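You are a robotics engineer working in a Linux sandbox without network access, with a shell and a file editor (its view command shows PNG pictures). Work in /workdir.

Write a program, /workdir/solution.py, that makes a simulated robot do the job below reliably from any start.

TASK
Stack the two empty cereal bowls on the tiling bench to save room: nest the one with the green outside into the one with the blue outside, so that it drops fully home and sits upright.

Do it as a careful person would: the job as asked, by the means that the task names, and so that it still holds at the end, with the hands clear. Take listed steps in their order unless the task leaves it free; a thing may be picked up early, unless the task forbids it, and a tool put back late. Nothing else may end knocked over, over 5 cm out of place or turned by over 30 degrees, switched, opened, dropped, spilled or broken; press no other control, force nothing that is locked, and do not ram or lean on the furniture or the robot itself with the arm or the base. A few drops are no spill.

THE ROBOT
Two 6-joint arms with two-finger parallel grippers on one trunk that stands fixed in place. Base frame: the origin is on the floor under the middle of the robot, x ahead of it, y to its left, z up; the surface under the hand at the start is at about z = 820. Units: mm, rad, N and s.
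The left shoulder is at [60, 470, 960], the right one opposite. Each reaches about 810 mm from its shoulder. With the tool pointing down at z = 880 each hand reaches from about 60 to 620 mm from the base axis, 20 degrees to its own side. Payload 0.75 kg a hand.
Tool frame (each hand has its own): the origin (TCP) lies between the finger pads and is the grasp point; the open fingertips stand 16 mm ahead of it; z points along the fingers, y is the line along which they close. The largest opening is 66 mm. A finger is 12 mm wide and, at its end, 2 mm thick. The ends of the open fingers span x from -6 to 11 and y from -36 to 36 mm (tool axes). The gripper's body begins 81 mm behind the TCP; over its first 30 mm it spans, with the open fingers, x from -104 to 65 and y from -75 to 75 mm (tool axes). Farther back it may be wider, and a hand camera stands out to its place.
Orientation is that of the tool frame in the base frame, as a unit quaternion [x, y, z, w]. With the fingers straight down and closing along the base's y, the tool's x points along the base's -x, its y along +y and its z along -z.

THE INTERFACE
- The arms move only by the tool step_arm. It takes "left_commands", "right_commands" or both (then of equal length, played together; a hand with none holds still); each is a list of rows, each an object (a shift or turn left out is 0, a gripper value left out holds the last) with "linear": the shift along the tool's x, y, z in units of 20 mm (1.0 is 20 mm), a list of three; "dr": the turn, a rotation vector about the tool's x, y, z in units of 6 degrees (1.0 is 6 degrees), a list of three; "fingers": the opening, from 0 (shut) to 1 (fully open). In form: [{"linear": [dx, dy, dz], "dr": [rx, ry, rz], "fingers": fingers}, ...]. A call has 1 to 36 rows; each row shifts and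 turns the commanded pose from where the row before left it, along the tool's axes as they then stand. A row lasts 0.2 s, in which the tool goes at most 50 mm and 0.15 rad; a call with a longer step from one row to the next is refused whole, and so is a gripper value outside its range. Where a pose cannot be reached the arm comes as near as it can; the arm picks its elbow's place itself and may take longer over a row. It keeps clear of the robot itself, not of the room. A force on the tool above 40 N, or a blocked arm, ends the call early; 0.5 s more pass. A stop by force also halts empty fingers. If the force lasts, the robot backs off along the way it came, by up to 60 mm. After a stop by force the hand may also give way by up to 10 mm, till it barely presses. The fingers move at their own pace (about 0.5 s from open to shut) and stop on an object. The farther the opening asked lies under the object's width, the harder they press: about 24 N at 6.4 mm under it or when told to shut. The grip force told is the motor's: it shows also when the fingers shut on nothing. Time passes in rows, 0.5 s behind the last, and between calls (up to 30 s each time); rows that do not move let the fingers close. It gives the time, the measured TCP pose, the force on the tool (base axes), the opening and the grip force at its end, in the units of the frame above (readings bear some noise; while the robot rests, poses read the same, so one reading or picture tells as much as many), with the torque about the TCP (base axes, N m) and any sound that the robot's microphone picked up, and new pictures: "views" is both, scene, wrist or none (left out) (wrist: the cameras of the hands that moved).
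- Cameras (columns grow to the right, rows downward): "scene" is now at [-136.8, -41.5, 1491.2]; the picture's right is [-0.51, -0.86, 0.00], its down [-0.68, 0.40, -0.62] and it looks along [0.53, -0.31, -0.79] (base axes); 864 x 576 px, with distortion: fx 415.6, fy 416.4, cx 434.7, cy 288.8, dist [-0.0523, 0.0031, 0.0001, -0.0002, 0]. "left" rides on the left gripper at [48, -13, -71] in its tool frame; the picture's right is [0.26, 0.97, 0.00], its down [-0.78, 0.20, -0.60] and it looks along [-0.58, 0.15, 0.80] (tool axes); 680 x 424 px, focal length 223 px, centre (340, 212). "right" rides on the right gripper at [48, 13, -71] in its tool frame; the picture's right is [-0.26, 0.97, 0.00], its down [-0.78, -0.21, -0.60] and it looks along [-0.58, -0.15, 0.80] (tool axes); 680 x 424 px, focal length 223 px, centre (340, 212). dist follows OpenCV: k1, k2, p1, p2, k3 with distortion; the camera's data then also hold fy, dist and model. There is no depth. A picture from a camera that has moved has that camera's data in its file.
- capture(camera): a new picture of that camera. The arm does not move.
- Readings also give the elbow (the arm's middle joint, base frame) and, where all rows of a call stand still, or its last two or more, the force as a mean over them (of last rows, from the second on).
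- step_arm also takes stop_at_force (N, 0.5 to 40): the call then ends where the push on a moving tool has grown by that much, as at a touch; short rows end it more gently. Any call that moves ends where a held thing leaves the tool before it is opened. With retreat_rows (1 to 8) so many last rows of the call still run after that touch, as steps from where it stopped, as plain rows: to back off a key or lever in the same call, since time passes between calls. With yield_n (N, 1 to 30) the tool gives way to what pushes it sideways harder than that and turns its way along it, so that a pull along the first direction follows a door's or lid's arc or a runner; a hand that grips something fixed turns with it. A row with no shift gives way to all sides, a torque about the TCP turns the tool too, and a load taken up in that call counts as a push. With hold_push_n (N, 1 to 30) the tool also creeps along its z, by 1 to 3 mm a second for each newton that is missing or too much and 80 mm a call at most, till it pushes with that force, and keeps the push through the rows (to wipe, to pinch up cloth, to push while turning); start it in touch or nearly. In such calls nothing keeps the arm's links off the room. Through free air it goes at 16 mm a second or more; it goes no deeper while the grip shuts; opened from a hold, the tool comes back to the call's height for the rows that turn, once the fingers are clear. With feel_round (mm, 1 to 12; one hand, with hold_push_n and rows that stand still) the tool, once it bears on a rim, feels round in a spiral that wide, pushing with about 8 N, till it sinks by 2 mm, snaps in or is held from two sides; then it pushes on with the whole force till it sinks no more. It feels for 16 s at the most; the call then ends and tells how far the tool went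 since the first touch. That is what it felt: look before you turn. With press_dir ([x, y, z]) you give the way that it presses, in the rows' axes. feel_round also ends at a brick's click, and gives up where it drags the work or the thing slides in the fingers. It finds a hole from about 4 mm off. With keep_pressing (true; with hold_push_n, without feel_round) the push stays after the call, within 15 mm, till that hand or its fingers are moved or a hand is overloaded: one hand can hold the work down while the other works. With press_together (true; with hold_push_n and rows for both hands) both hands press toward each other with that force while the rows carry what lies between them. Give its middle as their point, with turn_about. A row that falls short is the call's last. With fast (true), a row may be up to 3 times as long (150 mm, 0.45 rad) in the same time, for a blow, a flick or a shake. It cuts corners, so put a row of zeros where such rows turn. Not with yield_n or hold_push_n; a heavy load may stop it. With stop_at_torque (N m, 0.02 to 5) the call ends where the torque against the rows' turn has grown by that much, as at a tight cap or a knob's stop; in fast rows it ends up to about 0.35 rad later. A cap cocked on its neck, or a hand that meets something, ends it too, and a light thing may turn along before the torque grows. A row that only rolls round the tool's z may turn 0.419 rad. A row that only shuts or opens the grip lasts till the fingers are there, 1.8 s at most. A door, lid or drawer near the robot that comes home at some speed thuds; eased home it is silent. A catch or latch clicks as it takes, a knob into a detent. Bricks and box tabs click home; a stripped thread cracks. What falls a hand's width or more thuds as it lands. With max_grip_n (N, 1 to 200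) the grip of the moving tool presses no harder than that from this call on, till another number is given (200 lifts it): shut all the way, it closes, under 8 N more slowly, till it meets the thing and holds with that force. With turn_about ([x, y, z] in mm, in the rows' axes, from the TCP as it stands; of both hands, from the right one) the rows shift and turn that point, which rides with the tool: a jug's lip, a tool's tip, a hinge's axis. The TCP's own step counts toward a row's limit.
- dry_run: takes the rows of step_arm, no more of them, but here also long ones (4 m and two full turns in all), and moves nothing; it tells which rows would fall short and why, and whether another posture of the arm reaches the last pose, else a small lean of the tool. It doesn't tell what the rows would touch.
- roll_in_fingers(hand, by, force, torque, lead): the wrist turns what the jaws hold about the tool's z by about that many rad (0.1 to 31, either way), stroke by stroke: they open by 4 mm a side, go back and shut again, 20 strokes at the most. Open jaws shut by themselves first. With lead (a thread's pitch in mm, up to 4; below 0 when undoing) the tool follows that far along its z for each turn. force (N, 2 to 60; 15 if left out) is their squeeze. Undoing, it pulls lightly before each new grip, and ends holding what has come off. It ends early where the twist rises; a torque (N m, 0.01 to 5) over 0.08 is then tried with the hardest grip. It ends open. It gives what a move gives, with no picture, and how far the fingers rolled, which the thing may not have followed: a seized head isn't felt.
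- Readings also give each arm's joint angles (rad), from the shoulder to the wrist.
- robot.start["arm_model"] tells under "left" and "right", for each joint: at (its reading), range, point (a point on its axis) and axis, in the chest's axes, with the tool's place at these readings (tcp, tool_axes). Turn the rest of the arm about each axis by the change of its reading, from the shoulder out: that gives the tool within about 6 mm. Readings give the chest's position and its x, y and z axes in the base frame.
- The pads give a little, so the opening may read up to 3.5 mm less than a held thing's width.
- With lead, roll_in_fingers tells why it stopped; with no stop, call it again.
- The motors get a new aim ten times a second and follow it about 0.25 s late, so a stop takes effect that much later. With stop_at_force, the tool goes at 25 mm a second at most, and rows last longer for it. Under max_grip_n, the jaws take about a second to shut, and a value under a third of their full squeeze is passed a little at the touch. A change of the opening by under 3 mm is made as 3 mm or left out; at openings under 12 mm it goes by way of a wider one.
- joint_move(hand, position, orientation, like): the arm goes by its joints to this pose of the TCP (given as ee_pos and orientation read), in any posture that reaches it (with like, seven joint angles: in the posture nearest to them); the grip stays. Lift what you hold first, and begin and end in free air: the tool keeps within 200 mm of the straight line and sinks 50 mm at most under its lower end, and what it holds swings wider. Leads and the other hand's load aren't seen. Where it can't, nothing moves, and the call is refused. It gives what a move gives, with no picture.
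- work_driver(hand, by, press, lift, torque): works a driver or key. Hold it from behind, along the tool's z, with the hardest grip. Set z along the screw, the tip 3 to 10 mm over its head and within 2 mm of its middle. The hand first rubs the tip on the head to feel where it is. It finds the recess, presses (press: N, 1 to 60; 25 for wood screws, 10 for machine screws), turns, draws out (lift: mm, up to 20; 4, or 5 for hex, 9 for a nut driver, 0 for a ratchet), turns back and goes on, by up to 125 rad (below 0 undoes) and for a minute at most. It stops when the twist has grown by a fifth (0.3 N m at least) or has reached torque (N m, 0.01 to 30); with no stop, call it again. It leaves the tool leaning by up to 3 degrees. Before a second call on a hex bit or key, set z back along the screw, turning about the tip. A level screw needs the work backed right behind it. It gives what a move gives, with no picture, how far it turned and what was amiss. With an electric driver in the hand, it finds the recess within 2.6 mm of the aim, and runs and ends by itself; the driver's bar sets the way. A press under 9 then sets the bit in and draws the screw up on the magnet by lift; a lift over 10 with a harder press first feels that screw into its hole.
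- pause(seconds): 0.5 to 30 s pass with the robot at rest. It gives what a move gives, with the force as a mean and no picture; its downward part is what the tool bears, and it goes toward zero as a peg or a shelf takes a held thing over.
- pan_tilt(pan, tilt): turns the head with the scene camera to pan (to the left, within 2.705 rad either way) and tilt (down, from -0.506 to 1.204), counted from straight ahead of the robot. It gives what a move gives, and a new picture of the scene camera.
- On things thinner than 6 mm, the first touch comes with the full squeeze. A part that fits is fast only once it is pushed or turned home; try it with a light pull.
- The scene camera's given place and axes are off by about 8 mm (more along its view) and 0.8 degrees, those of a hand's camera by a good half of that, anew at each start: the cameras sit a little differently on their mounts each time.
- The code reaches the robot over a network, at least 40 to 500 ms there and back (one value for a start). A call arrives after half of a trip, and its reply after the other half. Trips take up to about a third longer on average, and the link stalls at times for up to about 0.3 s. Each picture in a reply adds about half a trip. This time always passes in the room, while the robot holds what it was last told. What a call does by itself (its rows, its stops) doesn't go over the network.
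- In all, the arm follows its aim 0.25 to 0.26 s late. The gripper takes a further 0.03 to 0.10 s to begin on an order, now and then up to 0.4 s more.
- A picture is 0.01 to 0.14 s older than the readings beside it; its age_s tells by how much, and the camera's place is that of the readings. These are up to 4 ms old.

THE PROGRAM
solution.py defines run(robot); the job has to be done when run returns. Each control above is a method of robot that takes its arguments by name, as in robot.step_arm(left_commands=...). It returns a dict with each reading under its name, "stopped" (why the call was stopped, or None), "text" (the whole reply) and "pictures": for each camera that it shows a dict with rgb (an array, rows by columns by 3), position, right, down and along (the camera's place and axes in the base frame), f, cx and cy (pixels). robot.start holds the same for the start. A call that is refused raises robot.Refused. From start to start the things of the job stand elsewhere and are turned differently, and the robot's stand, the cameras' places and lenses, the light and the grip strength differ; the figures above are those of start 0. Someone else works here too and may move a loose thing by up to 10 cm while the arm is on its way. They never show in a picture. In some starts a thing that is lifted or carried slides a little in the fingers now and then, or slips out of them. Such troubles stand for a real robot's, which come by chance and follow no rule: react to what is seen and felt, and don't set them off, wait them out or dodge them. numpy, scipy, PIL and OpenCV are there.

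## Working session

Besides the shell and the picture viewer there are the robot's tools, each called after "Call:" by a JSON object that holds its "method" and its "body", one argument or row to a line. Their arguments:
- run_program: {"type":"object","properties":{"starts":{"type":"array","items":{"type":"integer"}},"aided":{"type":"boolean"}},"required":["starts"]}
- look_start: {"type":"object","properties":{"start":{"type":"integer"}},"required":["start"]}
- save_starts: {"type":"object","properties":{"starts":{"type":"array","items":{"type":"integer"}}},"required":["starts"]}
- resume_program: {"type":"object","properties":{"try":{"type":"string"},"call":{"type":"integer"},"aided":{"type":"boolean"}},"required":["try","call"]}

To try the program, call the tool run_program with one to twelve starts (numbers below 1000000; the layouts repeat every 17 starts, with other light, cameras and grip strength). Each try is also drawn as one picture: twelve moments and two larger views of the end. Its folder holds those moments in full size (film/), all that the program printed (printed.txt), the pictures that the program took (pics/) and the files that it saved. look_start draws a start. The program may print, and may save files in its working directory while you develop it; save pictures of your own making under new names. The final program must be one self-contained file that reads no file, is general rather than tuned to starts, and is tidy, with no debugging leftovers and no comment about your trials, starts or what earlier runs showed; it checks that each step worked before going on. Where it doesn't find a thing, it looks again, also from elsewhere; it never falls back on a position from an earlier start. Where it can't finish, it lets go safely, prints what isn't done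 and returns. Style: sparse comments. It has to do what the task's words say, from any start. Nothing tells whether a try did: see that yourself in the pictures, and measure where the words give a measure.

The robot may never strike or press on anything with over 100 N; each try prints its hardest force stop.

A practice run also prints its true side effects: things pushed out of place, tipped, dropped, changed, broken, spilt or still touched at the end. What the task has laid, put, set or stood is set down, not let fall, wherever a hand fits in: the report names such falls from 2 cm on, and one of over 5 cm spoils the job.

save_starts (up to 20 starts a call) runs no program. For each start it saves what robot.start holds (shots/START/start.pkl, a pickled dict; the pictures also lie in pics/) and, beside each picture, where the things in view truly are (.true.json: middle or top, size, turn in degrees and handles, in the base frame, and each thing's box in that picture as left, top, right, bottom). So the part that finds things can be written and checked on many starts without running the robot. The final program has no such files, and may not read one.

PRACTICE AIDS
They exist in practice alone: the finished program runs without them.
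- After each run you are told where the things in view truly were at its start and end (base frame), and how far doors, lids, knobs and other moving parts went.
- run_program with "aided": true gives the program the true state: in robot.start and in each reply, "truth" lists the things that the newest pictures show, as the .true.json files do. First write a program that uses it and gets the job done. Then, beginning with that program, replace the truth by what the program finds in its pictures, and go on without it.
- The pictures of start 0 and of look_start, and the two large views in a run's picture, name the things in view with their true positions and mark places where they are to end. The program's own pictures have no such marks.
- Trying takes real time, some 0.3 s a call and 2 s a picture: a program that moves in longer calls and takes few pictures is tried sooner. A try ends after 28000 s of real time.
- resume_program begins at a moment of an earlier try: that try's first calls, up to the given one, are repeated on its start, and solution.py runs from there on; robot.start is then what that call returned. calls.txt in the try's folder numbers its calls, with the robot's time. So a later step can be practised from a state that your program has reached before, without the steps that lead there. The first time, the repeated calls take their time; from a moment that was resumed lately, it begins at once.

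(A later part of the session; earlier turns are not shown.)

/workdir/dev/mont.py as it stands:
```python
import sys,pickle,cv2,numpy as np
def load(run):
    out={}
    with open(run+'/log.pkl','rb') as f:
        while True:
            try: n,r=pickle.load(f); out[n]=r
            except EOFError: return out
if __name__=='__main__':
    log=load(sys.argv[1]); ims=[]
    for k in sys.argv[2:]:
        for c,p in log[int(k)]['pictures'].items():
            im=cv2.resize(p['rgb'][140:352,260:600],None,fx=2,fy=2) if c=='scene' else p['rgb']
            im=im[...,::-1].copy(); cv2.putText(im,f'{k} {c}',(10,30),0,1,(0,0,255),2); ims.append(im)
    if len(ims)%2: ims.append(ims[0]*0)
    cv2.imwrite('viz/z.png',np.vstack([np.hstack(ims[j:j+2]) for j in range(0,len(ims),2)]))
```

View /workdir/runs/006_start16/film.png

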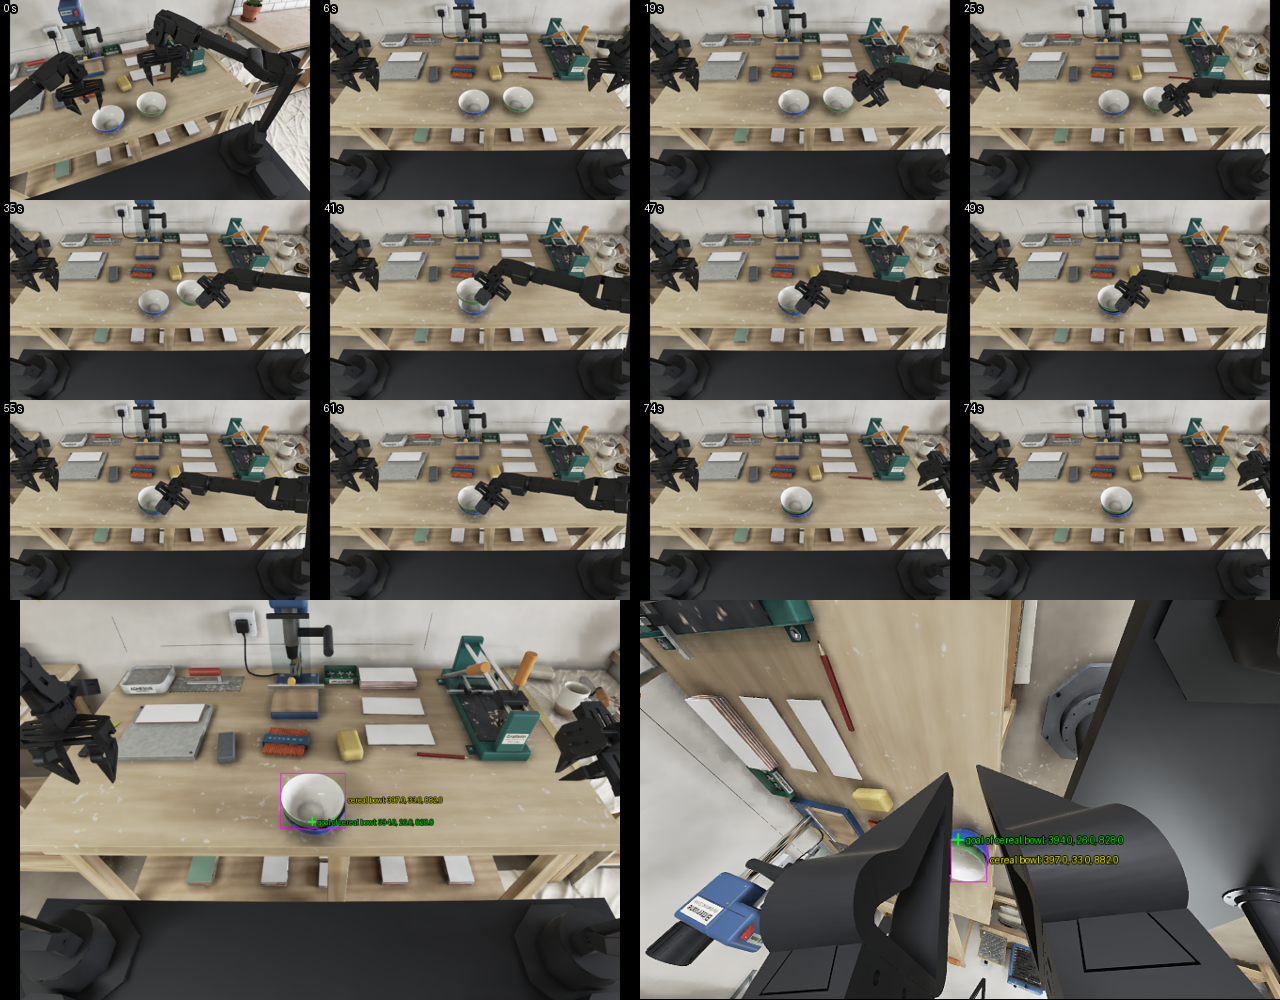

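```bash
cd /workdir; python3 - <<'E'
import pickle, json, glob, numpy as np
s=pickle.load(open('shots/0/start.pkl','rb'))
print(s.keys())
for side in ('left','right'):
    m=s['arm_model'][side]
    print(side, json.dumps(m)[:1200])
for n in range(17):
    f=glob.glob(f'shots/{n}/pics/*scene*.true.json')[0]
    th={}
    for f in glob.glob(f'shots/{n}/pics/*.true.json'):
        for t in json.load(open(f))['things']:
            if 'centre' in t: th[(t['name'],tuple(t['centre']))]=t
    b=sorted([k[1] for k in th if k[0]=='cereal bowl'],key=lambda c:c[1])
    o=[(k[0][:8],k[1][:2]) for k in th if k[0]!='cereal bowl']
    d=lambda c,y:int(np.hypot(c[0]-60,c[1]-y))
    print(n,[c[:2] for c in b],'R',[d(c,-470) for c in b],'L',[d(c,470) for c in b],o)
import sys; sys.path.insert(0,'dev')
from mont import load
log=load('runs/006_start16')
for k,r in log.items(): print(k, r.get('right_joint angles'))
E
```

```text
dict_keys(['stopped', 'text', 'time', 'left_ee_pos', 'left_orientation', 'left_force', 'left_ft_torque', 'left_finger_gap', 'left_finger_force', 'left_joint angles', 'left_elbow', 'right_ee_pos', 'right_orientation', 'right_force', 'right_ft_torque', 'right_finger_gap', 'right_finger_force', 'right_joint angles', 'right_elbow', 'chest position', 'chest axes', 'head pan, tilt', 'pictures', 'arm_model'])
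left {"at": [1.10794, 0.63495, 0.0, 0.69586, 0.0007, 1.82439, 1.10514], "range": [[-3.05433, 3.05433], [-1.81514, 1.22173], [0.0, 0.0], [0.03491, 3.10669], [-3.05433, 3.05433], [-1.8326, 2.19911], [-3.05433, 3.05433]], "point": [[60.0, 470.0, -48.1], [60.0, 470.0, 0.0], [60.0, 470.0, 0.0], [160.9, 267.9, 206.2], [247.6, 94.0, 253.7], [291.0, 7.1, 277.5], [290.3, 8.4, 172.8]], "axis": [[0.0, 0.0, -1.0], [0.8948, 0.4465, 0.0], [0.0, 0.0, 0.0], [0.8948, 0.4465, 0.0], [-0.4337, 0.8691, -0.2377], [0.8948, 0.4464, -0.0007], [0.0068, -0.012, 0.9999]], "slides": [false, false, false, false, false, false, false], "tcp": [289.7, 9.5, 77.8], "tool_axes": [[-1.0, 0.0022, 0.006], [0.0023, 0.9999, 0.0119], [-0.006, 0.012, -0.9999]]}
right {"at": [0.85364, -0.09163, 0.0, 1.38666, -0.00209, 1.85755, 0.85207], "range": [[-3.05433, 3.05433], [-1.81514, 1.22173], [0.0, 0.0], [0.03491, 3.10669], [-3.05433, 3.05433], [-1.8326, 2.19911], [-3.05433, 3.05433]], "point": [[60.0, -470.0, -48.0], [60.0, -470.0, 0.0], [60.0, -470.0, 0.0], [80.9, -446.0, 304.2], [207.4, -301.0, 358.7], [270.7, -228.4, 385.9], [270.1, -229.4, 281.1]], "axis": [[0.0, 0.0, 1.0], [-0.7536, 0.6573, 0.0], [0.0, 0.0, 0.0], [-0.7536, 0.6573, 0.0], [0.6324, 0.7252, 0.2723], [-0.7533, 0.6577, -0.0019], [-0.0057, -0.0095, -0.9999]], "slides": [false, false, false, false, false, false, false], "tcp": [269.6, -230.3, 186.2], "tool_axes": [[-1.0, -0.0002, 0.0049], [-0.0002, 1.0, -0.0095], [-0.0049, -0.0095, -0.9999]]}
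0 [(457.0, -235.0), (409.0, 40.0)] R [461, 617] L [809, 553] [('grout sp', (620.0, -25.0)), ('contour ', (644.0, 111.0)), ('contour ', (645.0, 117.0)), ('contour ', (645.0, 123.0)), ('contour ', (646.0, 130.0)), ('contour ', (646.0, 136.0)), ('contour ', (647.0, 142.0)), ('contour ', (648.0, 148.0)), ('contour ', (648.0, 154.0)), ('contour ', (649.0, 160.0)), ('contour ', (650.0, 167.0)), ('contour ', (650.0, 170.0)), ('contour ', (650.0, 173.0))]
1 [(351.0, -106.0), (452.0, 111.0)] R [466, 700] L [645, 531] [('carpente', (590.0, -259.0)), ('grout sp', (620.0, 25.0)), ('wall til', (691.0, -140.0)), ('contour ', (644.0, 161.0)), ('contour ', (645.0, 167.0)), ('contour ', (645.0, 173.0))]
2 [(376.0, -203.0), (504.0, 173.0)] R [413, 781] L [743, 534] [('grout sp', (620.0, 25.0)), ('carpente', (590.0, -259.0))]
3 [(437.0, -98.0), (521.0, 150.0)] R [529, 772] L [681, 561] [('grout sp', (620.0, 25.0)), ('carpente', (590.0, -259.0)), ('contour ', (644.0, 161.0)), ('contour ', (645.0, 173.0)), ('contour ', (648.0, 204.0)), ('contour ', (649.0, 210.0)), ('contour ', (650.0, 217.0)), ('contour ', (650.0, 220.0)), ('contour ', (650.0, 223.0)), ('contour ', (651.0, 229.0)), ('contour ', (652.0, 235.0)), ('contour ', (652.0, 241.0)), ('contour ', (653.0, 247.0))]
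4 [(432.0, -203.0), (509.0, 108.0)] R [457, 731] L [768, 576] [('grout sp', (620.0, -75.0)), ('contour ', (644.0, 61.0)), ('contour ', (650.0, 120.0)), ('carpente', (590.0, -359.0))]
5 [(434.0, -157.0), (448.0, 83.0)] R [487, 675] L [730, 548] [('carpente', (590.0, -309.0)), ('tile cut', (675.0, -490.0)), ('tile cut', (675.0, -490.0)), ('wall til', (691.0, -190.0)), ('grout sp', (620.0, -25.0)), ('contour ', (644.0, 111.0))]
6 [(437.0, -154.0), (433.0, 168.0)] R [491, 739] L [729, 479] [('grout sp', (670.0, -25.0)), ('carpente', (640.0, -309.0))]
7 [(384.0, -143.0), (508.0, 127.0)] R [460, 746] L [693, 564] [('carpente', (590.0, -309.0)), ('grout sp', (620.0, -25.0)), ('wall til', (691.0, -190.0)), ('contour ', (644.0, 111.0))]
8 [(388.0, -212.0), (500.0, 86.0)] R [417, 709] L [756, 584] []
9 [(416.0, -239.0), (431.0, 88.0)] R [424, 670] L [793, 532] [('carpente', (590.0, -309.0)), ('tile cut', (675.0, -490.0)), ('tile cut', (675.0, -490.0)), ('wall til', (691.0, -190.0)), ('grout sp', (620.0, -25.0)), ('contour ', (644.0, 111.0)), ('contour ', (644.0, 118.0)), ('contour ', (645.0, 124.0)), ('contour ', (646.0, 130.0)), ('contour ', (646.0, 136.0)), ('contour ', (647.0, 142.0)), ('contour ', (648.0, 148.0)), ('contour ', (648.0, 155.0))]
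10 [(453.0, -172.0), (393.0, 89.0)] R [493, 650] L [752, 506] [('contour ', (644.0, 61.0)), ('contour ', (645.0, 67.0)), ('contour ', (645.0, 73.0)), ('contour ', (646.0, 80.0)), ('grout sp', (620.0, -75.0)), ('contour ', (646.0, 86.0)), ('contour ', (647.0, 92.0)), ('contour ', (648.0, 98.0)), ('contour ', (648.0, 104.0)), ('contour ', (649.0, 110.0)), ('contour ', (650.0, 117.0)), ('contour ', (650.0, 120.0)), ('contour ', (650.0, 123.0))]
11 [(347.0, -140.0), (452.0, 109.0)] R [437, 699] L [674, 532] [('carpente', (590.0, -309.0)), ('tile cut', (675.0, -490.0)), ('tile cut', (675.0, -490.0)), ('contour ', (644.0, 111.0)), ('contour ', (644.0, 118.0)), ('grout sp', (620.0, -25.0)), ('contour ', (645.0, 124.0)), ('contour ', (646.0, 130.0)), ('contour ', (646.0, 136.0)), ('contour ', (647.0, 142.0)), ('contour ', (648.0, 148.0)), ('contour ', (648.0, 155.0)), ('contour ', (649.0, 161.0))]
12 [(401.0, -250.0), (418.0, 136.0)] R [405, 703] L [796, 489] [('grout sp', (620.0, -25.0)), ('contour ', (644.0, 111.0)), ('carpente', (590.0, -309.0)), ('contour ', (644.0, 118.0)), ('contour ', (645.0, 124.0)), ('contour ', (646.0, 130.0)), ('contour ', (646.0, 136.0)), ('contour ', (647.0, 142.0)), ('contour ', (648.0, 148.0)), ('contour ', (648.0, 155.0)), ('contour ', (649.0, 161.0)), ('contour ', (650.0, 167.0)), ('contour ', (650.0, 170.0))]
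13 [(412.0, -162.0), (540.0, 122.0)] R [467, 762] L [723, 592] [('carpente', (640.0, -309.0)), ('grout sp', (670.0, -25.0)), ('contour ', (700.0, 170.0)), ('contour ', (702.0, 185.0)), ('contour ', (702.0, 192.0)), ('contour ', (703.0, 198.0)), ('contour ', (704.0, 204.0)), ('contour ', (704.0, 210.0)), ('contour ', (705.0, 216.0)), ('contour ', (706.0, 222.0)), ('contour ', (706.0, 229.0)), ('wall til', (741.0, -190.0))]
14 [(395.0, -192.0), (343.0, 35.0)] R [435, 578] L [741, 518] [('tile cut', (625.0, -540.0)), ('carpente', (540.0, -359.0)), ('tile cut', (625.0, -540.0)), ('grout sp', (570.0, -75.0)), ('contour ', (594.0, 61.0)), ('contour ', (595.0, 67.0)), ('contour ', (595.0, 74.0)), ('contour ', (596.0, 80.0)), ('contour ', (596.0, 86.0)), ('contour ', (597.0, 92.0)), ('contour ', (598.0, 98.0)), ('contour ', (598.0, 104.0)), ('contour ', (599.0, 111.0))]
15 [(401.0, -12.0), (491.0, 226.0)] R [571, 818] L [590, 495] [('grout sp', (670.0, 25.0)), ('carpente', (640.0, -259.0))]
16 [(426.0, -173.0), (406.0, 43.0)] R [471, 618] L [739, 549] [('contour ', (694.0, 61.0)), ('contour ', (694.0, 68.0)), ('contour ', (695.0, 74.0)), ('contour ', (696.0, 80.0)), ('contour ', (696.0, 86.0)), ('contour ', (697.0, 92.0)), ('contour ', (698.0, 98.0)), ('contour ', (698.0, 105.0)), ('contour ', (699.0, 111.0)), ('contour ', (700.0, 117.0)), ('contour ', (700.0, 120.0)), ('grout sp', (670.0, -75.0)), ('contour ', (700.0, 123.0))]
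3 [0.253, -0.387, 0.0, 1.838, 0.003, 1.707, 0.253]
5 None
7 None
10 None
12 None
14 None
18 None
21 None
23 None
24 None
28 None
29 None
34 None
35 None
38 None
40 None
41 None
43 None
45 None
47 None
49 None
54 [0.195, -0.621, 0.0, 2.014, 0.056, 1.412, -1.634]
```

```bash
cd /workdir; for r in 004_start0 005_start0 005_start1; do echo == $r; grep -v '^mount\|approach\|grasp\|miss' runs/$r/printed.txt | cut -c1-190 | tail -n 32; done
```

```text
== 004_start0
lift: t=44.8 pos=[ 394.4 -278.6  941.3] F=[ -1.2  -0.8 -13.9] T=[0.0, -0.13, 0.02] gap=4.7 grip=24.0 stopped=None [([438.0, -257.0, 867.0], 30, [790.0, 944.0]), ([409.0, 40.0, 854.0], 0, [82
   held wrist [ 467.4 -234.1  925. ] n=[2.7 2.5] sup=0.00 seen=0.00 in tool [ -0.4 -82.2  28.5] [  0.2 -11.9 -56. ] expected [ -1.2 -71.6   8.7] [  0.2 -11.9 -56. ]
   held scene [ 453.9 -227.6  929. ] n=[ 5.9 -4. ] sup=0.24 seen=0.68
wait: t=49.8 pos=[ 395.4 -278.1  943.8] F=[  2.3   0.8 -10.9] T=[0.06, -0.16, 0.04] gap=4.7 grip=24.2 stopped=None [([440.0, -256.0, 869.0], 30, [792.0, 946.0]), ([409.0, 40.0, 854.0], 0, [8
   held wrist [ 462.6 -233.2  925.6] n=[-6.5 12.3] sup=0.14 seen=0.56 in tool [ -3.8 -77.1  30.1] [-12.9  -9.3 -55. ] expected [ -1.2 -71.6   8.7] [  0.2 -11.9 -56. ]
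   held scene [ 465.8 -224.8  915.4] n=[-4.2 11.6] sup=0.15 seen=0.74
level: t=51.5 pos=[ 399.3 -284.2  940.2] F=[2.2 2.2 4.6] T=[-0.31, 0.4, 0.11] gap=4.9 grip=24.1 stopped=None [([437.0, -249.0, 867.0], 32, [797.0, 937.0]), ([409.0, 40.0, 854.0], 0, [820.0, 
down: t=54.1 pos=[ 395.6 -285.   909. ] F=[ 1.2 -1.2 10. ] T=[-0.22, 0.21, 0.15] gap=3.0 grip=24.1 stopped=None [([455.0, -243.0, 860.0], 12, [806.0, 915.0]), ([409.0, 40.0, 854.0], 0, [820.
open: t=57.2 pos=[ 395.4 -285.   908.5] F=[2.3 0.3 0.1] T=[-0.03, 0.05, 0.01] gap=66.0 grip=0.0 stopped=None [([449.0, -238.0, 854.0], 0, [820.0, 888.0]), ([409.0, 40.0, 854.0], 0, [820.0, 8
away: t=58.5 pos=[ 390.7 -304.9  958.3] F=[-2.1  0.4 -9.3] T=[0.18, -0.3, -0.05] gap=66.0 grip=0.0 stopped=None [([449.0, -238.0, 854.0], 0, [820.0, 888.0]), ([409.0, 40.0, 854.0], 0, [820.0
===== 0.25 30
back90: t=59.9 pos=[ 381.  -278.3  967.7] F=[12.   7.6  2.9] T=[-0.12, 0.36, 0.02] gap=66.0 grip=0.0 stopped=None [([449.0, -238.0, 854.0], 0, [820.0, 888.0]), ([409.0, 40.0, 854.0], 0, [820
   rim [ 452.  -244.5  887.4] n=[0.  1.2] sup=0.88 seen=0.88 to go [ 6.6 14.  92.5]
back30: t=61.3 pos=[ 386.2 -280.8  912.7] F=[1.3 0.1 4.5] T=[-0.01, 0.13, -0.01] gap=66.0 grip=0.1 stopped=None [([449.0, -238.0, 854.0], 0, [820.0, 888.0]), ([409.0, 40.0, 854.0], 0, [820.0
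   rim [ 451.4 -242.9  886.8] n=[-0.  1.] sup=0.87 seen=0.88 to go [ 1.1  3.9 39. ]
back6: t=62.9 pos=[ 390.5 -280.4  881.9] F=[2.8 2.5 6.8] T=[-0.17, 0.29, -0.04] gap=66.0 grip=0.0 stopped=None [([449.0, -238.0, 854.0], 0, [820.0, 888.0]), ([409.0, 40.0, 854.0], 0, [820.0,
   rim [ 451.1 -241.9  886.8] n=[0.1 0.9] sup=0.75 seen=0.77 to go [-1.4  0.   8.2]
back0: t=64.1 pos=[ 391.  -280.1  872.8] F=[-0.1 -2.   4.6] T=[-0.05, 0.16, -0.02] gap=66.0 grip=0.1 stopped=None [([449.0, -238.0, 854.0], 0, [820.0, 888.0]), ([409.0, 40.0, 854.0], 0, [820
   rim [ 451.  -241.6  887. ] n=[0.1 0.8] sup=0.57 seen=0.61 to go [-1.5 -1.6 -0.9]
shut: t=66.3 pos=[ 391.3 -280.1  872.3] F=[1.1 0.6 6.8] T=[-0.2, 0.07, 0.04] gap=10.3 grip=23.5 stopped=None [([449.0, -239.0, 854.0], 0, [820.0, 888.0]), ([409.0, 40.0, 854.0], 0, [820.0, 8
   held wrist [ 450.7 -242.9  887.1] n=[-0.2  0.8] sup=0.42 seen=0.52 in tool [ -0.9 -71.6   2.1] [  0.3 -13.7 -55.6] expected [ -1.8 -72.4   2.4] [  0.3 -14.  -55.6]
   held scene [ 452.8 -235.8  882.1] n=[-2. -0.] sup=0.53 seen=0.57
lift: t=68.9 pos=[ 384.8 -283.1  931. ] F=[ -2.   -0.1 -13.4] T=[-0.03, -0.11, 0.05] gap=10.1 grip=24.0 stopped=None [([439.0, -245.0, 900.0], 11, [849.0, 952.0]), ([409.0, 40.0, 854.0], 0, 
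   held wrist [ 447.2 -245.3  933.1] n=[9.  6.8] sup=0.49 seen=0.59 in tool [  0.1 -72.1  11. ] [ -0.3 -21.1 -53.2] expected [ -1.8 -72.4   2.4] [  0.3 -14.  -55.6]
   held scene [ 464.5 -242.4  912.5] n=[6.6 6.9] sup=0.60 seen=0.62
wait: t=74.0 pos=[ 386.  -282.6  933.4] F=[  4.3   2.4 -10.9] T=[-0.06, -0.13, 0.05] gap=10.0 grip=23.9 stopped=None [([441.0, -244.0, 903.0], 10, [852.0, 954.0]), ([409.0, 40.0, 854.0], 0, 
   held wrist [ 448.2 -244.9  935.6] n=[8.8 6.6] sup=0.47 seen=0.59 in tool [ -0.2 -71.9  11.3] [ -0.2 -21.2 -53.2] expected [ -1.8 -72.4   2.4] [  0.3 -14.  -55.6]
   held scene [ 458.7 -240.1  922. ] n=[6.9 6.1] sup=0.57 seen=0.62
level: t=76.0 pos=[ 395.3 -275.1  900.9] F=[ 8.8  6.4 -2.1] T=[-0.4, 0.48, 0.03] gap=10.0 grip=24.5 stopped=None [([455.0, -235.0, 885.0], 1, [850.0, 921.0]), ([409.0, 40.0, 854.0], 0, [820.
down: t=78.2 pos=[ 391.5 -277.5  878.7] F=[2.  2.3 3.9] T=[-0.3, 0.54, 0.02] gap=10.0 grip=23.8 stopped=None [([452.0, -238.0, 863.0], 1, [828.0, 899.0]), ([409.0, 40.0, 854.0], 0, [820.0, 8
open: t=81.4 pos=[ 391.6 -278.2  878.4] F=[ 0.6 -0.7  2.2] T=[-0.08, 0.25, -0.01] gap=66.0 grip=0.1 stopped=None [([452.0, -238.0, 854.0], 0, [820.0, 888.0]), ([409.0, 40.0, 854.0], 0, [820.
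away: t=82.8 pos=[ 366.2 -292.8  932.4] F=[ -0.6  -1.4 -10. ] T=[0.2, -0.23, -0.02] gap=66.0 grip=0.0 stopped=None [([452.0, -238.0, 854.0], 0, [820.0, 888.0]), ([409.0, 40.0, 854.0], 0, [82
== 005_start0
   rim [ 442.9 -241.9  900. ] n=[0. 0.] sup=0.00 seen=0.00 to go [ 2.7 13.  54.9]
back8: t=141.6 pos=[ 380.  -279.9  909.6] F=[1.  2.3 6.7] T=[-0.27, 0.28, 0.03] gap=66.0 grip=0.0 stopped=None [([363.0, -260.0, 854.0], 0, [820.0, 888.0]), ([409.0, 40.0, 854.0], 0, [820.0,
   rim [ 436.9 -247.9  900. ] n=[0. 0.] sup=0.00 seen=0.00 to go [ 2.2 11.  13.9]
back0: t=143.0 pos=[ 376.8 -283.9  892.3] F=[-0.9  1.6  5. ] T=[-0.04, -0.09, 0.04] gap=66.0 grip=0.1 stopped=None [([363.0, -260.0, 854.0], 0, [820.0, 888.0]), ([409.0, 40.0, 854.0], 0, [82
   rim [ 445.1 -245.5  900.3] n=[1.3 1.7] sup=0.08 seen=0.72 to go [ 2.8 -8.5 -0.1]
shut: t=145.3 pos=[ 376.4 -285.   890.9] F=[-1.1 -1.2  3.2] T=[0.02, 0.11, -0.03] gap=0.0 grip=18.7 stopped=None [([363.0, -260.0, 854.0], 0, [820.0, 888.0]), ([409.0, 40.0, 854.0], 0, [820.
# shut droop 18.5 swing 24.2 x -21.3 depth -51.8 y 7.6 gap 0.0 grip 18.7 sup 0.23 [([363.0, -260.0, 854.0], 0, [820.0, 888.0])] Fz 3.2
lift: t=147.7 pos=[ 373.6 -286.6  936.1] F=[ -1.6   0.2 -10.3] T=[0.18, -0.26, 0.01] gap=0.0 grip=18.5 stopped=None [([363.0, -260.0, 854.0], 0, [820.0, 888.0]), ([409.0, 40.0, 854.0], 0, [8
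# lift droop 26.2 swing -13.0 x 16.6 depth -44.7 y -57.4 gap 0.0 grip 18.5 sup 0.12 [([363.0, -260.0, 854.0], 0, [820.0, 888.0])] Fz -10.3
carry: t=150.0 pos=[ 313.  -218.9 1008.3] F=[ 0.1 -0.5 -9.8] T=[0.16, -0.3, 0.02] gap=0.0 grip=18.9 stopped=None 
level: t=151.8 pos=[ 314.8 -307.7  962.9] F=[11.3  6.1  3.7] T=[-0.12, 0.23, 0.16] gap=0.0 grip=19.1 stopped=None [([363.0, -260.0, 854.0], 0, [820.0, 888.0]), ([409.0, 40.0, 854.0], 0, [820
# back droop 26.7 swing -13.0 x 6.0 depth -47.9 y 38.3 gap 0.0 grip 19.1 sup 0.66 [([363.0, -260.0, 854.0], 0, [820.0, 888.0])] Fz 3.7
down: t=156.4 pos=[ 395.3 -292.1  975.2] F=[-12.1  -2.9  -5.3] T=[0.16, -0.27, -0.14] gap=0.0 grip=18.9 stopped=None 
open: t=159.3 pos=[ 395.9 -292.   975.5] F=[3.3 0.  1.4] T=[0.03, 0.33, 0.14] gap=65.5 grip=0.0 stopped=None 
away: t=160.5 pos=[ 381.2 -313.5 1019.9] F=[-0.4  1.2 -9.3] T=[0.15, -0.29, -0.11] gap=65.5 grip=0.1 stopped=None 
# ===== 20 28
back70: t=162.0 pos=[ 378.6 -277.3  958.1] F=[2.9 1.  6.7] T=[-0.12, 0.33, -0.02] gap=65.5 grip=0.1 stopped=None [([363.0, -260.0, 854.0], 0, [820.0, 888.0]), ([409.0, 40.0, 854.0], 0, [820.
   rim [ 501.3 -221.2  871.2] n=[ 2.4 -3.4] sup=0.10 seen=0.92 to go [ 22.  -28.4 112.7]
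back8: t=165.1 pos=[ 436.2 -262.3  861.8] F=[-14.4  -5.3   3.4] T=[-0.09, -0.08, 0.0] gap=65.5 grip=0.1 stopped=None [([378.0, -266.0, 865.0], 23, [792.0, 937.0]), ([409.0, 40.0, 854.0], 0, 
   rim [ 489.3 -209.2  871.2] n=[ 2.4 -3.4] sup=0.00 seen=0.00 to go [-18.4  -2.6   4. ]
back0: t=166.5 pos=[ 432.2 -246.1  861.4] F=[-9.6 -8.   5.3] T=[-0.29, 0.2, 0.12] gap=65.3 grip=0.0 stopped=None [([375.0, -271.0, 863.0], 19, [797.0, 929.0]), ([409.0, 40.0, 854.0], 0, [820
   rim [ 483.3 -203.2  871.2] n=[ 2.4 -3.4] sup=0.00 seen=0.00 to go [-10.8   3.7   0.7]
shut: t=178.1 pos=[ 433.4 -240.2  867.4] F=[-4.4 -1.6 13.9] T=[-0.54, 0.53, 0.0] gap=31.1 grip=24.2 stopped=None [([378.0, -271.0, 858.0], 6, [812.0, 903.0]), ([409.0, 40.0, 854.0], 0, [820.
# shut droop 57.4 swing 11.7 x -23.5 depth 0.3 y -0.3 gap 31.1 grip 24.2 sup 0.34 [([378.0, -271.0, 858.0], 6, [812.0, 903.0])] Fz 13.9
lift: t=180.6 pos=[ 426.9 -244.4  902.2] F=[ -3.2  -2.1 -11.9] T=[0.19, -0.17, -0.09] gap=11.4 grip=23.6 stopped=None [([376.0, -273.0, 862.0], 15, [803.0, 921.0]), ([409.0, 40.0, 854.0], 0,
# lift droop 29.0 swing -2.3 x 13.5 depth 3.4 y -2.9 gap 11.4 grip 23.6 sup 0.13 [([376.0, -273.0, 862.0], 15, [803.0, 921.0])] Fz -11.9
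carry: t=183.2 pos=[ 410.1 -138.9  959.7] F=[5.4 4.9 2.2] T=[-0.29, 0.27, -0.02] gap=0.0 grip=19.2 stopped=stopped in row 5 (right hand): the held thing left the tool; the commanded pose is 
level: t=185.1 pos=[ 406.2 -231.5  896. ] F=[12.2  9.1 -2.1] T=[-0.19, 0.3, 0.13] gap=0.0 grip=19.1 stopped=None [([392.0, -227.0, 854.0], 0, [820.0, 888.0]), ([409.0, 40.0, 854.0], 0, [820.
# back droop 43.7 swing 12.6 x -4.8 depth -73.5 y -31.8 gap 0.0 grip 19.1 sup 0.42 [([392.0, -227.0, 854.0], 0, [820.0, 888.0])] Fz -2.1
down: t=189.5 pos=[ 349.5 -280.6  913. ] F=[11.5  6.7 -0.5] T=[0.26, 0.16, 0.21] gap=0.0 grip=19.1 stopped=None 
open: t=192.6 pos=[ 350.2 -280.9  914.9] F=[-2.8 -2.5  3.3] T=[-0.07, 0.04, -0.07] gap=65.7 grip=0.1 stopped=None 
away: t=193.8 pos=[ 309.5 -293.6  959. ] F=[ 9.7  7.5 -0.7] T=[0.2, -0.1, 0.22] gap=66.0 grip=0.1 stopped=None 
== 005_start1
   rim [331.3 -35.2 887.6] n=[-0.9  0.8] sup=0.78 seen=0.82 to go [-48.1 -36.1  87.6]
back8: t=134.9 pos=[287.4 -97.3 896.5] F=[ -6.4 -12.5   1.1] T=[-0.3, 0.21, -0.1] gap=65.9 grip=0.1 stopped=None [([331.0, -35.0, 854.0], 0, [820.0, 888.0]), ([452.0, 111.0, 854.0], 0, [820.
   rim [330.2 -32.3 890.3] n=[-0.6  0.6] sup=0.73 seen=0.86 to go [-5.8 -1.8 15.2]
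back0: t=136.3 pos=[288.8 -87.1 883.5] F=[ -4.7 -10.8   0.8] T=[-0.06, 0.05, 0.01] gap=65.9 grip=0.0 stopped=None [([331.0, -35.0, 854.0], 0, [820.0, 888.0]), ([452.0, 111.0, 854.0], 0, [820
   rim [329.9 -32.1 890.4] n=[-0.6  0.7] sup=0.70 seen=0.72 to go [-0.9  1.5 -0.4]
shut: t=138.8 pos=[288.9 -86.5 881.9] F=[-2.3 -5.9  0.7] T=[-0.28, 0.23, -0.07] gap=10.5 grip=31.0 stopped=None [([334.0, -30.0, 854.0], 0, [820.0, 889.0]), ([452.0, 111.0, 854.0], 0, [820.0
# shut droop 22.5 swing 0.2 x -0.9 depth 24.5 y -4.0 gap 10.5 grip 31.0 sup 0.66 [([334.0, -30.0, 854.0], 0, [820.0, 889.0])] Fz 0.7
lift: t=141.2 pos=[285.8 -91.  921. ] F=[  0.7   0.6 -15.3] T=[0.08, -0.06, 0.04] gap=9.9 grip=31.1 stopped=None [([329.0, -34.0, 893.0], 0, [858.0, 927.0]), ([452.0, 111.0, 854.0], 0, [820.
# lift droop 19.5 swing 0.4 x -1.2 depth 24.2 y -2.7 gap 9.9 grip 31.1 sup 0.62 [([329.0, -34.0, 893.0], 0, [858.0, 927.0])] Fz -15.3
carry: t=143.4 pos=[287.5  10.1 973. ] F=[ -7.6 -19.7  -7.8] T=[0.27, 0.01, 0.08] gap=23.7 grip=31.6 stopped=None 
level: t=145.2 pos=[288.2 -81.4 898.4] F=[ 5.9 17.2 -1.4] T=[-0.27, 0.02, 0.1] gap=2.9 grip=30.7 stopped=None [([330.0, -16.0, 859.0], 9, [809.0, 908.0]), ([452.0, 111.0, 854.0], 0, [820.0, 
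# back droop 13.2 swing 6.8 x -2.2 depth 4.4 y 1.3 gap 2.9 grip 30.7 sup 0.64 [([330.0, -16.0, 859.0], 9, [809.0, 908.0])] Fz -1.4
down: t=147.0 pos=[286.5 -97.9 903.6] F=[ -4.5 -12.6  -1.6] T=[0.4, -0.13, 0.13] gap=2.9 grip=30.7 stopped=None 
open: t=150.2 pos=[286.5 -97.9 903.7] F=[1.4 2.1 0.5] T=[-0.01, -0.06, 0.06] gap=65.9 grip=0.0 stopped=None 
away: t=151.4 pos=[ 273.9 -107.   950.5] F=[ -0.1  -1.  -10. ] T=[0.28, -0.19, 0.09] gap=65.9 grip=0.1 stopped=None 
# ===== 20 28
back70: t=152.6 pos=[ 284.  -166.4  948.8] F=[ 7.6 12.8  0.3] T=[-0.33, 0.14, 0.0] gap=65.9 grip=0.1 stopped=None [([328.0, -40.0, 854.0], 0, [820.0, 888.0]), ([452.0, 111.0, 854.0], 0, [820
   rim [329.6 -40.1 887.9] n=[-0.9  0.8] sup=0.76 seen=0.82 to go [-42.1 -31.1  86.9]
back8: t=155.2 pos=[ 288.6 -100.9  890.5] F=[ -5.2 -13.8   0.4] T=[0.32, -0.08, 0.0] gap=65.9 grip=0.1 stopped=None [([328.0, -40.0, 854.0], 0, [820.0, 888.0]), ([452.0, 111.0, 854.0], 0, [8
   rim [328.  -37.3 890. ] n=[-0.6  0.7] sup=0.68 seen=0.72 to go [-7.5 -1.1 12.5]
back0: t=156.6 pos=[286.7 -93.  879.8] F=[ -7.  -13.7   0.4] T=[0.25, -0.23, 0.09] gap=65.9 grip=0.1 stopped=None [([328.0, -40.0, 854.0], 0, [820.0, 888.0]), ([452.0, 111.0, 854.0], 0, [820
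   rim [327.7 -36.9 890.4] n=[-0.6  0.7] sup=0.68 seen=0.69 to go [-1.5 -0.2  0.5]
shut: t=159.2 pos=[286.  -92.8 878.7] F=[ -5.6 -10.9  -0.2] T=[0.17, 0.04, 0.04] gap=9.9 grip=31.1 stopped=None [([332.0, -39.0, 854.0], 1, [819.0, 890.0]), ([452.0, 111.0, 854.0], 0, [820.0
# shut droop 19.6 swing 1.0 x 2.2 depth 27.6 y -3.6 gap 9.9 grip 31.1 sup 0.65 [([332.0, -39.0, 854.0], 1, [819.0, 890.0])] Fz -0.2
lift: t=161.6 pos=[284.9 -95.1 915.1] F=[  1.1  -0.7 -14.9] T=[0.08, -0.11, 0.03] gap=9.9 grip=30.6 stopped=None [([330.0, -41.0, 885.0], 2, [847.0, 923.0]), ([452.0, 111.0, 854.0], 0, [820.
# lift droop 19.4 swing 0.8 x 2.5 depth 25.4 y -2.9 gap 9.9 grip 30.6 sup 0.68 [([330.0, -41.0, 885.0], 2, [847.0, 923.0])] Fz -14.9
carry: t=163.7 pos=[280.3   7.4 970.4] F=[ -7.1 -19.8  -7.7] T=[0.14, 0.13, 0.04] gap=9.9 grip=31.1 stopped=None 
level: t=165.5 pos=[281.1 -89.6 890.5] F=[ 8.5 16.9 -6.5] T=[-0.59, 0.26, 0.0] gap=9.9 grip=31.1 stopped=None [([327.0, -36.0, 862.0], 1, [826.0, 897.0]), ([452.0, 111.0, 854.0], 0, [820.0, 
# back droop 19.3 swing 0.8 x 2.9 depth 25.3 y -3.0 gap 9.9 grip 31.1 sup 0.65 [([327.0, -36.0, 862.0], 1, [826.0, 897.0])] Fz -6.5
down: t=167.5 pos=[282.  -92.4 881. ] F=[ 6.1 14.1 -2.7] T=[-0.48, 0.37, -0.06] gap=9.9 grip=31.0 stopped=None 
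open: t=169.7 pos=[283.5 -92.8 880.7] F=[ 6.8 15.4 -3.7] T=[-0.37, 0.08, -0.02] gap=65.5 grip=0.0 stopped=None 
away: t=170.9 pos=[ 269.7 -109.8  935.4] F=[ 4.9  7.3 -6.7] T=[0.28, -0.24, 0.01] gap=65.5 grip=0.1 stopped=None 
```

```bash
cd /workdir; for r in 005_start0 005_start1; do echo == $r; grep '^#\|left the tool' runs/$r/printed.txt | cut -c1-190 | head -n 44; done; python3 dev/mont.py runs/006_start16 23 24 28 29 34 35
```

```text
== 005_start0
# ===== 12 16
# shut droop 12.3 swing 0.5 x 2.8 depth 18.3 y 1.5 gap 4.8 grip 23.7 sup 0.42 [([457.0, -237.0, 854.0], 0, [820.0, 888.0])] Fz 5.2
# lift droop 18.1 swing 1.2 x 5.3 depth 16.6 y -1.3 gap 4.2 grip 24.6 sup 0.48 [([448.0, -244.0, 883.0], 9, [837.0, 930.0])] Fz -13.6
carry: t=22.4 pos=[ 393.7 -175.7  974.9] F=[4.4 4.6 3.1] T=[-0.26, 0.24, -0.09] gap=0.0 grip=18.7 stopped=stopped in row 6 (right hand): the held thing left the tool; the commanded pose is n
# back droop 32.5 swing 2.8 x -3.2 depth -12.7 y -58.4 gap 0.0 grip 18.8 sup 0.12 [([394.0, -230.0, 854.0], 0, [820.0, 888.0])] Fz -0.7
# ===== 18 16
# shut droop 17.1 swing -0.0 x -0.5 depth 17.3 y 0.8 gap 3.1 grip 24.1 sup 0.57 [([401.0, -242.0, 854.0], 1, [819.0, 890.0])] Fz 5.4
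# lift droop 18.3 swing -0.4 x -0.5 depth 15.3 y 0.6 gap 3.1 grip 24.0 sup 0.57 [([393.0, -246.0, 888.0], 3, [849.0, 928.0])] Fz -14.7
# back droop 22.8 swing -1.5 x -1.0 depth 8.8 y 0.2 gap 3.5 grip 23.7 sup 0.59 [([403.0, -234.0, 857.0], 5, [814.0, 900.0])] Fz -3.6
# ===== 12 20
# shut droop 12.2 swing -0.1 x 0.1 depth 21.4 y 2.3 gap 3.6 grip 24.0 sup 0.42 [([404.0, -240.0, 854.0], 0, [820.0, 888.0])] Fz 6.4
# lift droop 17.9 swing -0.0 x 0.1 depth 21.3 y 0.6 gap 3.1 grip 23.6 sup 0.57 [([395.0, -246.0, 887.0], 9, [837.0, 937.0])] Fz -14.1
# back droop 18.1 swing -0.1 x -0.2 depth 21.4 y 0.6 gap 3.1 grip 23.6 sup 0.57 [([404.0, -234.0, 868.0], 1, [833.0, 904.0])] Fz -5.6
# ===== 18 20
# shut droop 17.0 swing -0.0 x -0.5 depth 20.2 y 0.6 gap 3.1 grip 23.8 sup 0.53 [([410.0, -241.0, 855.0], 1, [819.0, 890.0])] Fz 3.6
# lift droop 18.0 swing 0.2 x -0.5 depth 20.6 y 0.5 gap 3.1 grip 24.0 sup 0.57 [([401.0, -245.0, 893.0], 3, [853.0, 932.0])] Fz -14.8
carry: t=85.0 pos=[ 354.9 -181.8  967.7] F=[5.  6.3 3.9] T=[-0.25, 0.29, -0.09] gap=0.0 grip=19.0 stopped=stopped in row 6 (right hand): the held thing left the tool; the commanded pose is n
# back droop 14.2 swing 1.9 x -33.6 depth -4.7 y 23.0 gap 0.0 grip 18.6 sup 0.33 [([354.0, -232.0, 854.0], 0, [820.0, 888.0])] Fz -0.9
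# ===== 12 24
# shut droop 26.3 swing -20.1 x -0.8 depth 10.5 y -0.3 gap 0.0 grip 18.8 sup 0.00 [([354.0, -232.0, 854.0], 0, [820.0, 888.0])] Fz 0.6
# lift droop 22.4 swing -15.0 x 24.7 depth -42.4 y -13.1 gap 0.0 grip 18.8 sup 0.10 [([354.0, -232.0, 854.0], 0, [820.0, 888.0])] Fz -9.8
# back droop 17.3 swing 3.4 x 35.3 depth -16.7 y -71.4 gap 0.0 grip 19.1 sup 0.10 [([354.0, -232.0, 854.0], 0, [820.0, 888.0])] Fz 4.0
# ===== 18 24
# shut droop 30.8 swing -24.7 x 4.7 depth 7.5 y -0.7 gap 6.1 grip 23.8 sup 0.00 [([363.0, -273.0, 858.0], 8, [811.0, 906.0])] Fz 1.3
# lift droop 23.9 swing -2.0 x -5.8 depth 34.0 y -0.0 gap 3.9 grip 23.7 sup 0.00 [([383.0, -264.0, 867.0], 30, [796.0, 939.0])] Fz -11.8
# back droop 46.6 swing -26.1 x 8.7 depth 3.9 y -1.3 gap 4.8 grip 24.1 sup 0.00 [([367.0, -262.0, 861.0], 14, [805.0, 918.0])] Fz 4.3
# ===== 22 24
# shut droop 18.5 swing 24.2 x -21.3 depth -51.8 y 7.6 gap 0.0 grip 18.7 sup 0.23 [([363.0, -260.0, 854.0], 0, [820.0, 888.0])] Fz 3.2
# lift droop 26.2 swing -13.0 x 16.6 depth -44.7 y -57.4 gap 0.0 grip 18.5 sup 0.12 [([363.0, -260.0, 854.0], 0, [820.0, 888.0])] Fz -10.3
# back droop 26.7 swing -13.0 x 6.0 depth -47.9 y 38.3 gap 0.0 grip 19.1 sup 0.66 [([363.0, -260.0, 854.0], 0, [820.0, 888.0])] Fz 3.7
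# ===== 20 28
# shut droop 57.4 swing 11.7 x -23.5 depth 0.3 y -0.3 gap 31.1 grip 24.2 sup 0.34 [([378.0, -271.0, 858.0], 6, [812.0, 903.0])] Fz 13.9
# lift droop 29.0 swing -2.3 x 13.5 depth 3.4 y -2.9 gap 11.4 grip 23.6 sup 0.13 [([376.0, -273.0, 862.0], 15, [803.0, 921.0])] Fz -11.9
carry: t=183.2 pos=[ 410.1 -138.9  959.7] F=[5.4 4.9 2.2] T=[-0.29, 0.27, -0.02] gap=0.0 grip=19.2 stopped=stopped in row 5 (right hand): the held thing left the tool; the commanded pose is 
# back droop 43.7 swing 12.6 x -4.8 depth -73.5 y -31.8 gap 0.0 grip 19.1 sup 0.42 [([392.0, -227.0, 854.0], 0, [820.0, 888.0])] Fz -2.1
== 005_start1
# ===== 12 16
# shut droop 12.1 swing 0.0 x 2.2 depth 15.4 y 1.2 gap 4.8 grip 30.9 sup 0.65 [([352.0, -107.0, 854.0], 0, [820.0, 888.0])] Fz 3.5
# lift droop 18.7 swing 0.8 x 4.3 depth 15.9 y 0.2 gap 4.2 grip 31.1 sup 0.64 [([346.0, -117.0, 878.0], 10, [827.0, 929.0])] Fz -13.4
# back droop 19.3 swing 0.7 x 4.3 depth 15.8 y 0.3 gap 4.2 grip 30.7 sup 0.66 [([352.0, -103.0, 861.0], 1, [825.0, 897.0])] Fz -5.4
# ===== 18 16
# shut droop 17.5 swing 2.8 x 7.6 depth 16.9 y 0.6 gap 3.6 grip 30.9 sup 0.65 [([361.0, -107.0, 856.0], 3, [816.0, 895.0])] Fz 2.4
# lift droop 18.3 swing 2.7 x 8.0 depth 17.0 y 0.2 gap 3.6 grip 31.1 sup 0.65 [([355.0, -113.0, 889.0], 4, [848.0, 930.0])] Fz -14.0
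# back droop 18.6 swing 2.5 x 7.7 depth 17.1 y 0.1 gap 3.6 grip 31.1 sup 0.63 [([354.0, -102.0, 860.0], 1, [824.0, 896.0])] Fz -6.5
# ===== 12 20
# shut droop 10.9 swing 0.8 x 0.4 depth 21.7 y 3.0 gap 4.0 grip 31.3 sup 0.64 [([355.0, -105.0, 855.0], 2, [819.0, 891.0])] Fz 8.3
# lift droop 20.0 swing 0.2 x 0.5 depth 9.2 y 0.8 gap 2.9 grip 31.1 sup 0.68 [([348.0, -114.0, 865.0], 11, [815.0, 915.0])] Fz -13.5
carry: t=62.2 pos=[309.2 -60.8 984.4] F=[-3.  -3.3 -2.9] T=[0.23, -0.25, 0.01] gap=0.0 grip=24.1 stopped=stopped in row 6 (right hand): the held thing left the tool; the commanded pose is no
# back droop 17.2 swing -7.8 x -11.4 depth 44.7 y 1.7 gap 0.0 grip 24.0 sup 0.14 [([325.0, -45.0, 854.0], 0, [820.0, 888.0])] Fz -2.5
# ===== 18 20
# shut droop 18.3 swing 0.5 x -0.4 depth 17.9 y 0.8 gap 2.9 grip 30.7 sup 0.62 [([325.0, -45.0, 854.0], 0, [820.0, 888.0])] Fz 2.7
# lift droop 18.7 swing 0.4 x -0.8 depth 18.2 y 0.9 gap 2.9 grip 31.2 sup 0.62 [([321.0, -48.0, 888.0], 3, [849.0, 926.0])] Fz -14.3
# back droop 18.9 swing 0.4 x -0.2 depth 18.4 y 0.7 gap 2.9 grip 31.1 sup 0.62 [([321.0, -43.0, 861.0], 1, [825.0, 897.0])] Fz -6.4
# ===== 12 24
# shut droop 12.1 swing -0.0 x 0.4 depth 23.8 y 0.1 gap 9.2 grip 31.3 sup 0.66 [([328.0, -40.0, 854.0], 0, [820.0, 888.0])] Fz 0.6
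# lift droop 17.1 swing -0.1 x 0.2 depth 23.3 y -1.9 gap 9.2 grip 31.1 sup 0.63 [([324.0, -44.0, 882.0], 8, [837.0, 927.0])] Fz -14.0
# back droop 17.5 swing -0.2 x 0.3 depth 23.3 y -2.3 gap 9.4 grip 31.2 sup 0.64 [([330.0, -39.0, 860.0], 2, [823.0, 897.0])] Fz -5.9
# ===== 18 24
# shut droop 18.1 swing 0.3 x 0.4 depth 24.4 y -2.2 gap 9.9 grip 31.0 sup 0.65 [([333.0, -36.0, 854.0], 0, [820.0, 888.0])] Fz 0.2
# lift droop 17.8 swing 0.3 x 0.6 depth 24.8 y -2.3 gap 9.9 grip 31.2 sup 0.65 [([330.0, -39.0, 888.0], 2, [851.0, 926.0])] Fz -13.2
# back droop 17.8 swing 0.4 x 0.6 depth 24.7 y -2.6 gap 9.9 grip 31.2 sup 0.64 [([331.0, -33.0, 859.0], 1, [823.0, 894.0])] Fz -7.2
# ===== 22 24
# shut droop 22.5 swing 0.2 x -0.9 depth 24.5 y -4.0 gap 10.5 grip 31.0 sup 0.66 [([334.0, -30.0, 854.0], 0, [820.0, 889.0])] Fz 0.7
# lift droop 19.5 swing 0.4 x -1.2 depth 24.2 y -2.7 gap 9.9 grip 31.1 sup 0.62 [([329.0, -34.0, 893.0], 0, [858.0, 927.0])] Fz -15.3
# back droop 13.2 swing 6.8 x -2.2 depth 4.4 y 1.3 gap 2.9 grip 30.7 sup 0.64 [([330.0, -16.0, 859.0], 9, [809.0, 908.0])] Fz -1.4
# ===== 20 28
# shut droop 19.6 swing 1.0 x 2.2 depth 27.6 y -3.6 gap 9.9 grip 31.1 sup 0.65 [([332.0, -39.0, 854.0], 1, [819.0, 890.0])] Fz -0.2
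# lift droop 19.4 swing 0.8 x 2.5 depth 25.4 y -2.9 gap 9.9 grip 30.6 sup 0.68 [([330.0, -41.0, 885.0], 2, [847.0, 923.0])] Fz -14.9
# back droop 19.3 swing 0.8 x 2.9 depth 25.3 y -3.0 gap 9.9 grip 31.1 sup 0.65 [([327.0, -36.0, 862.0], 1, [826.0, 897.0])] Fz -6.5
```

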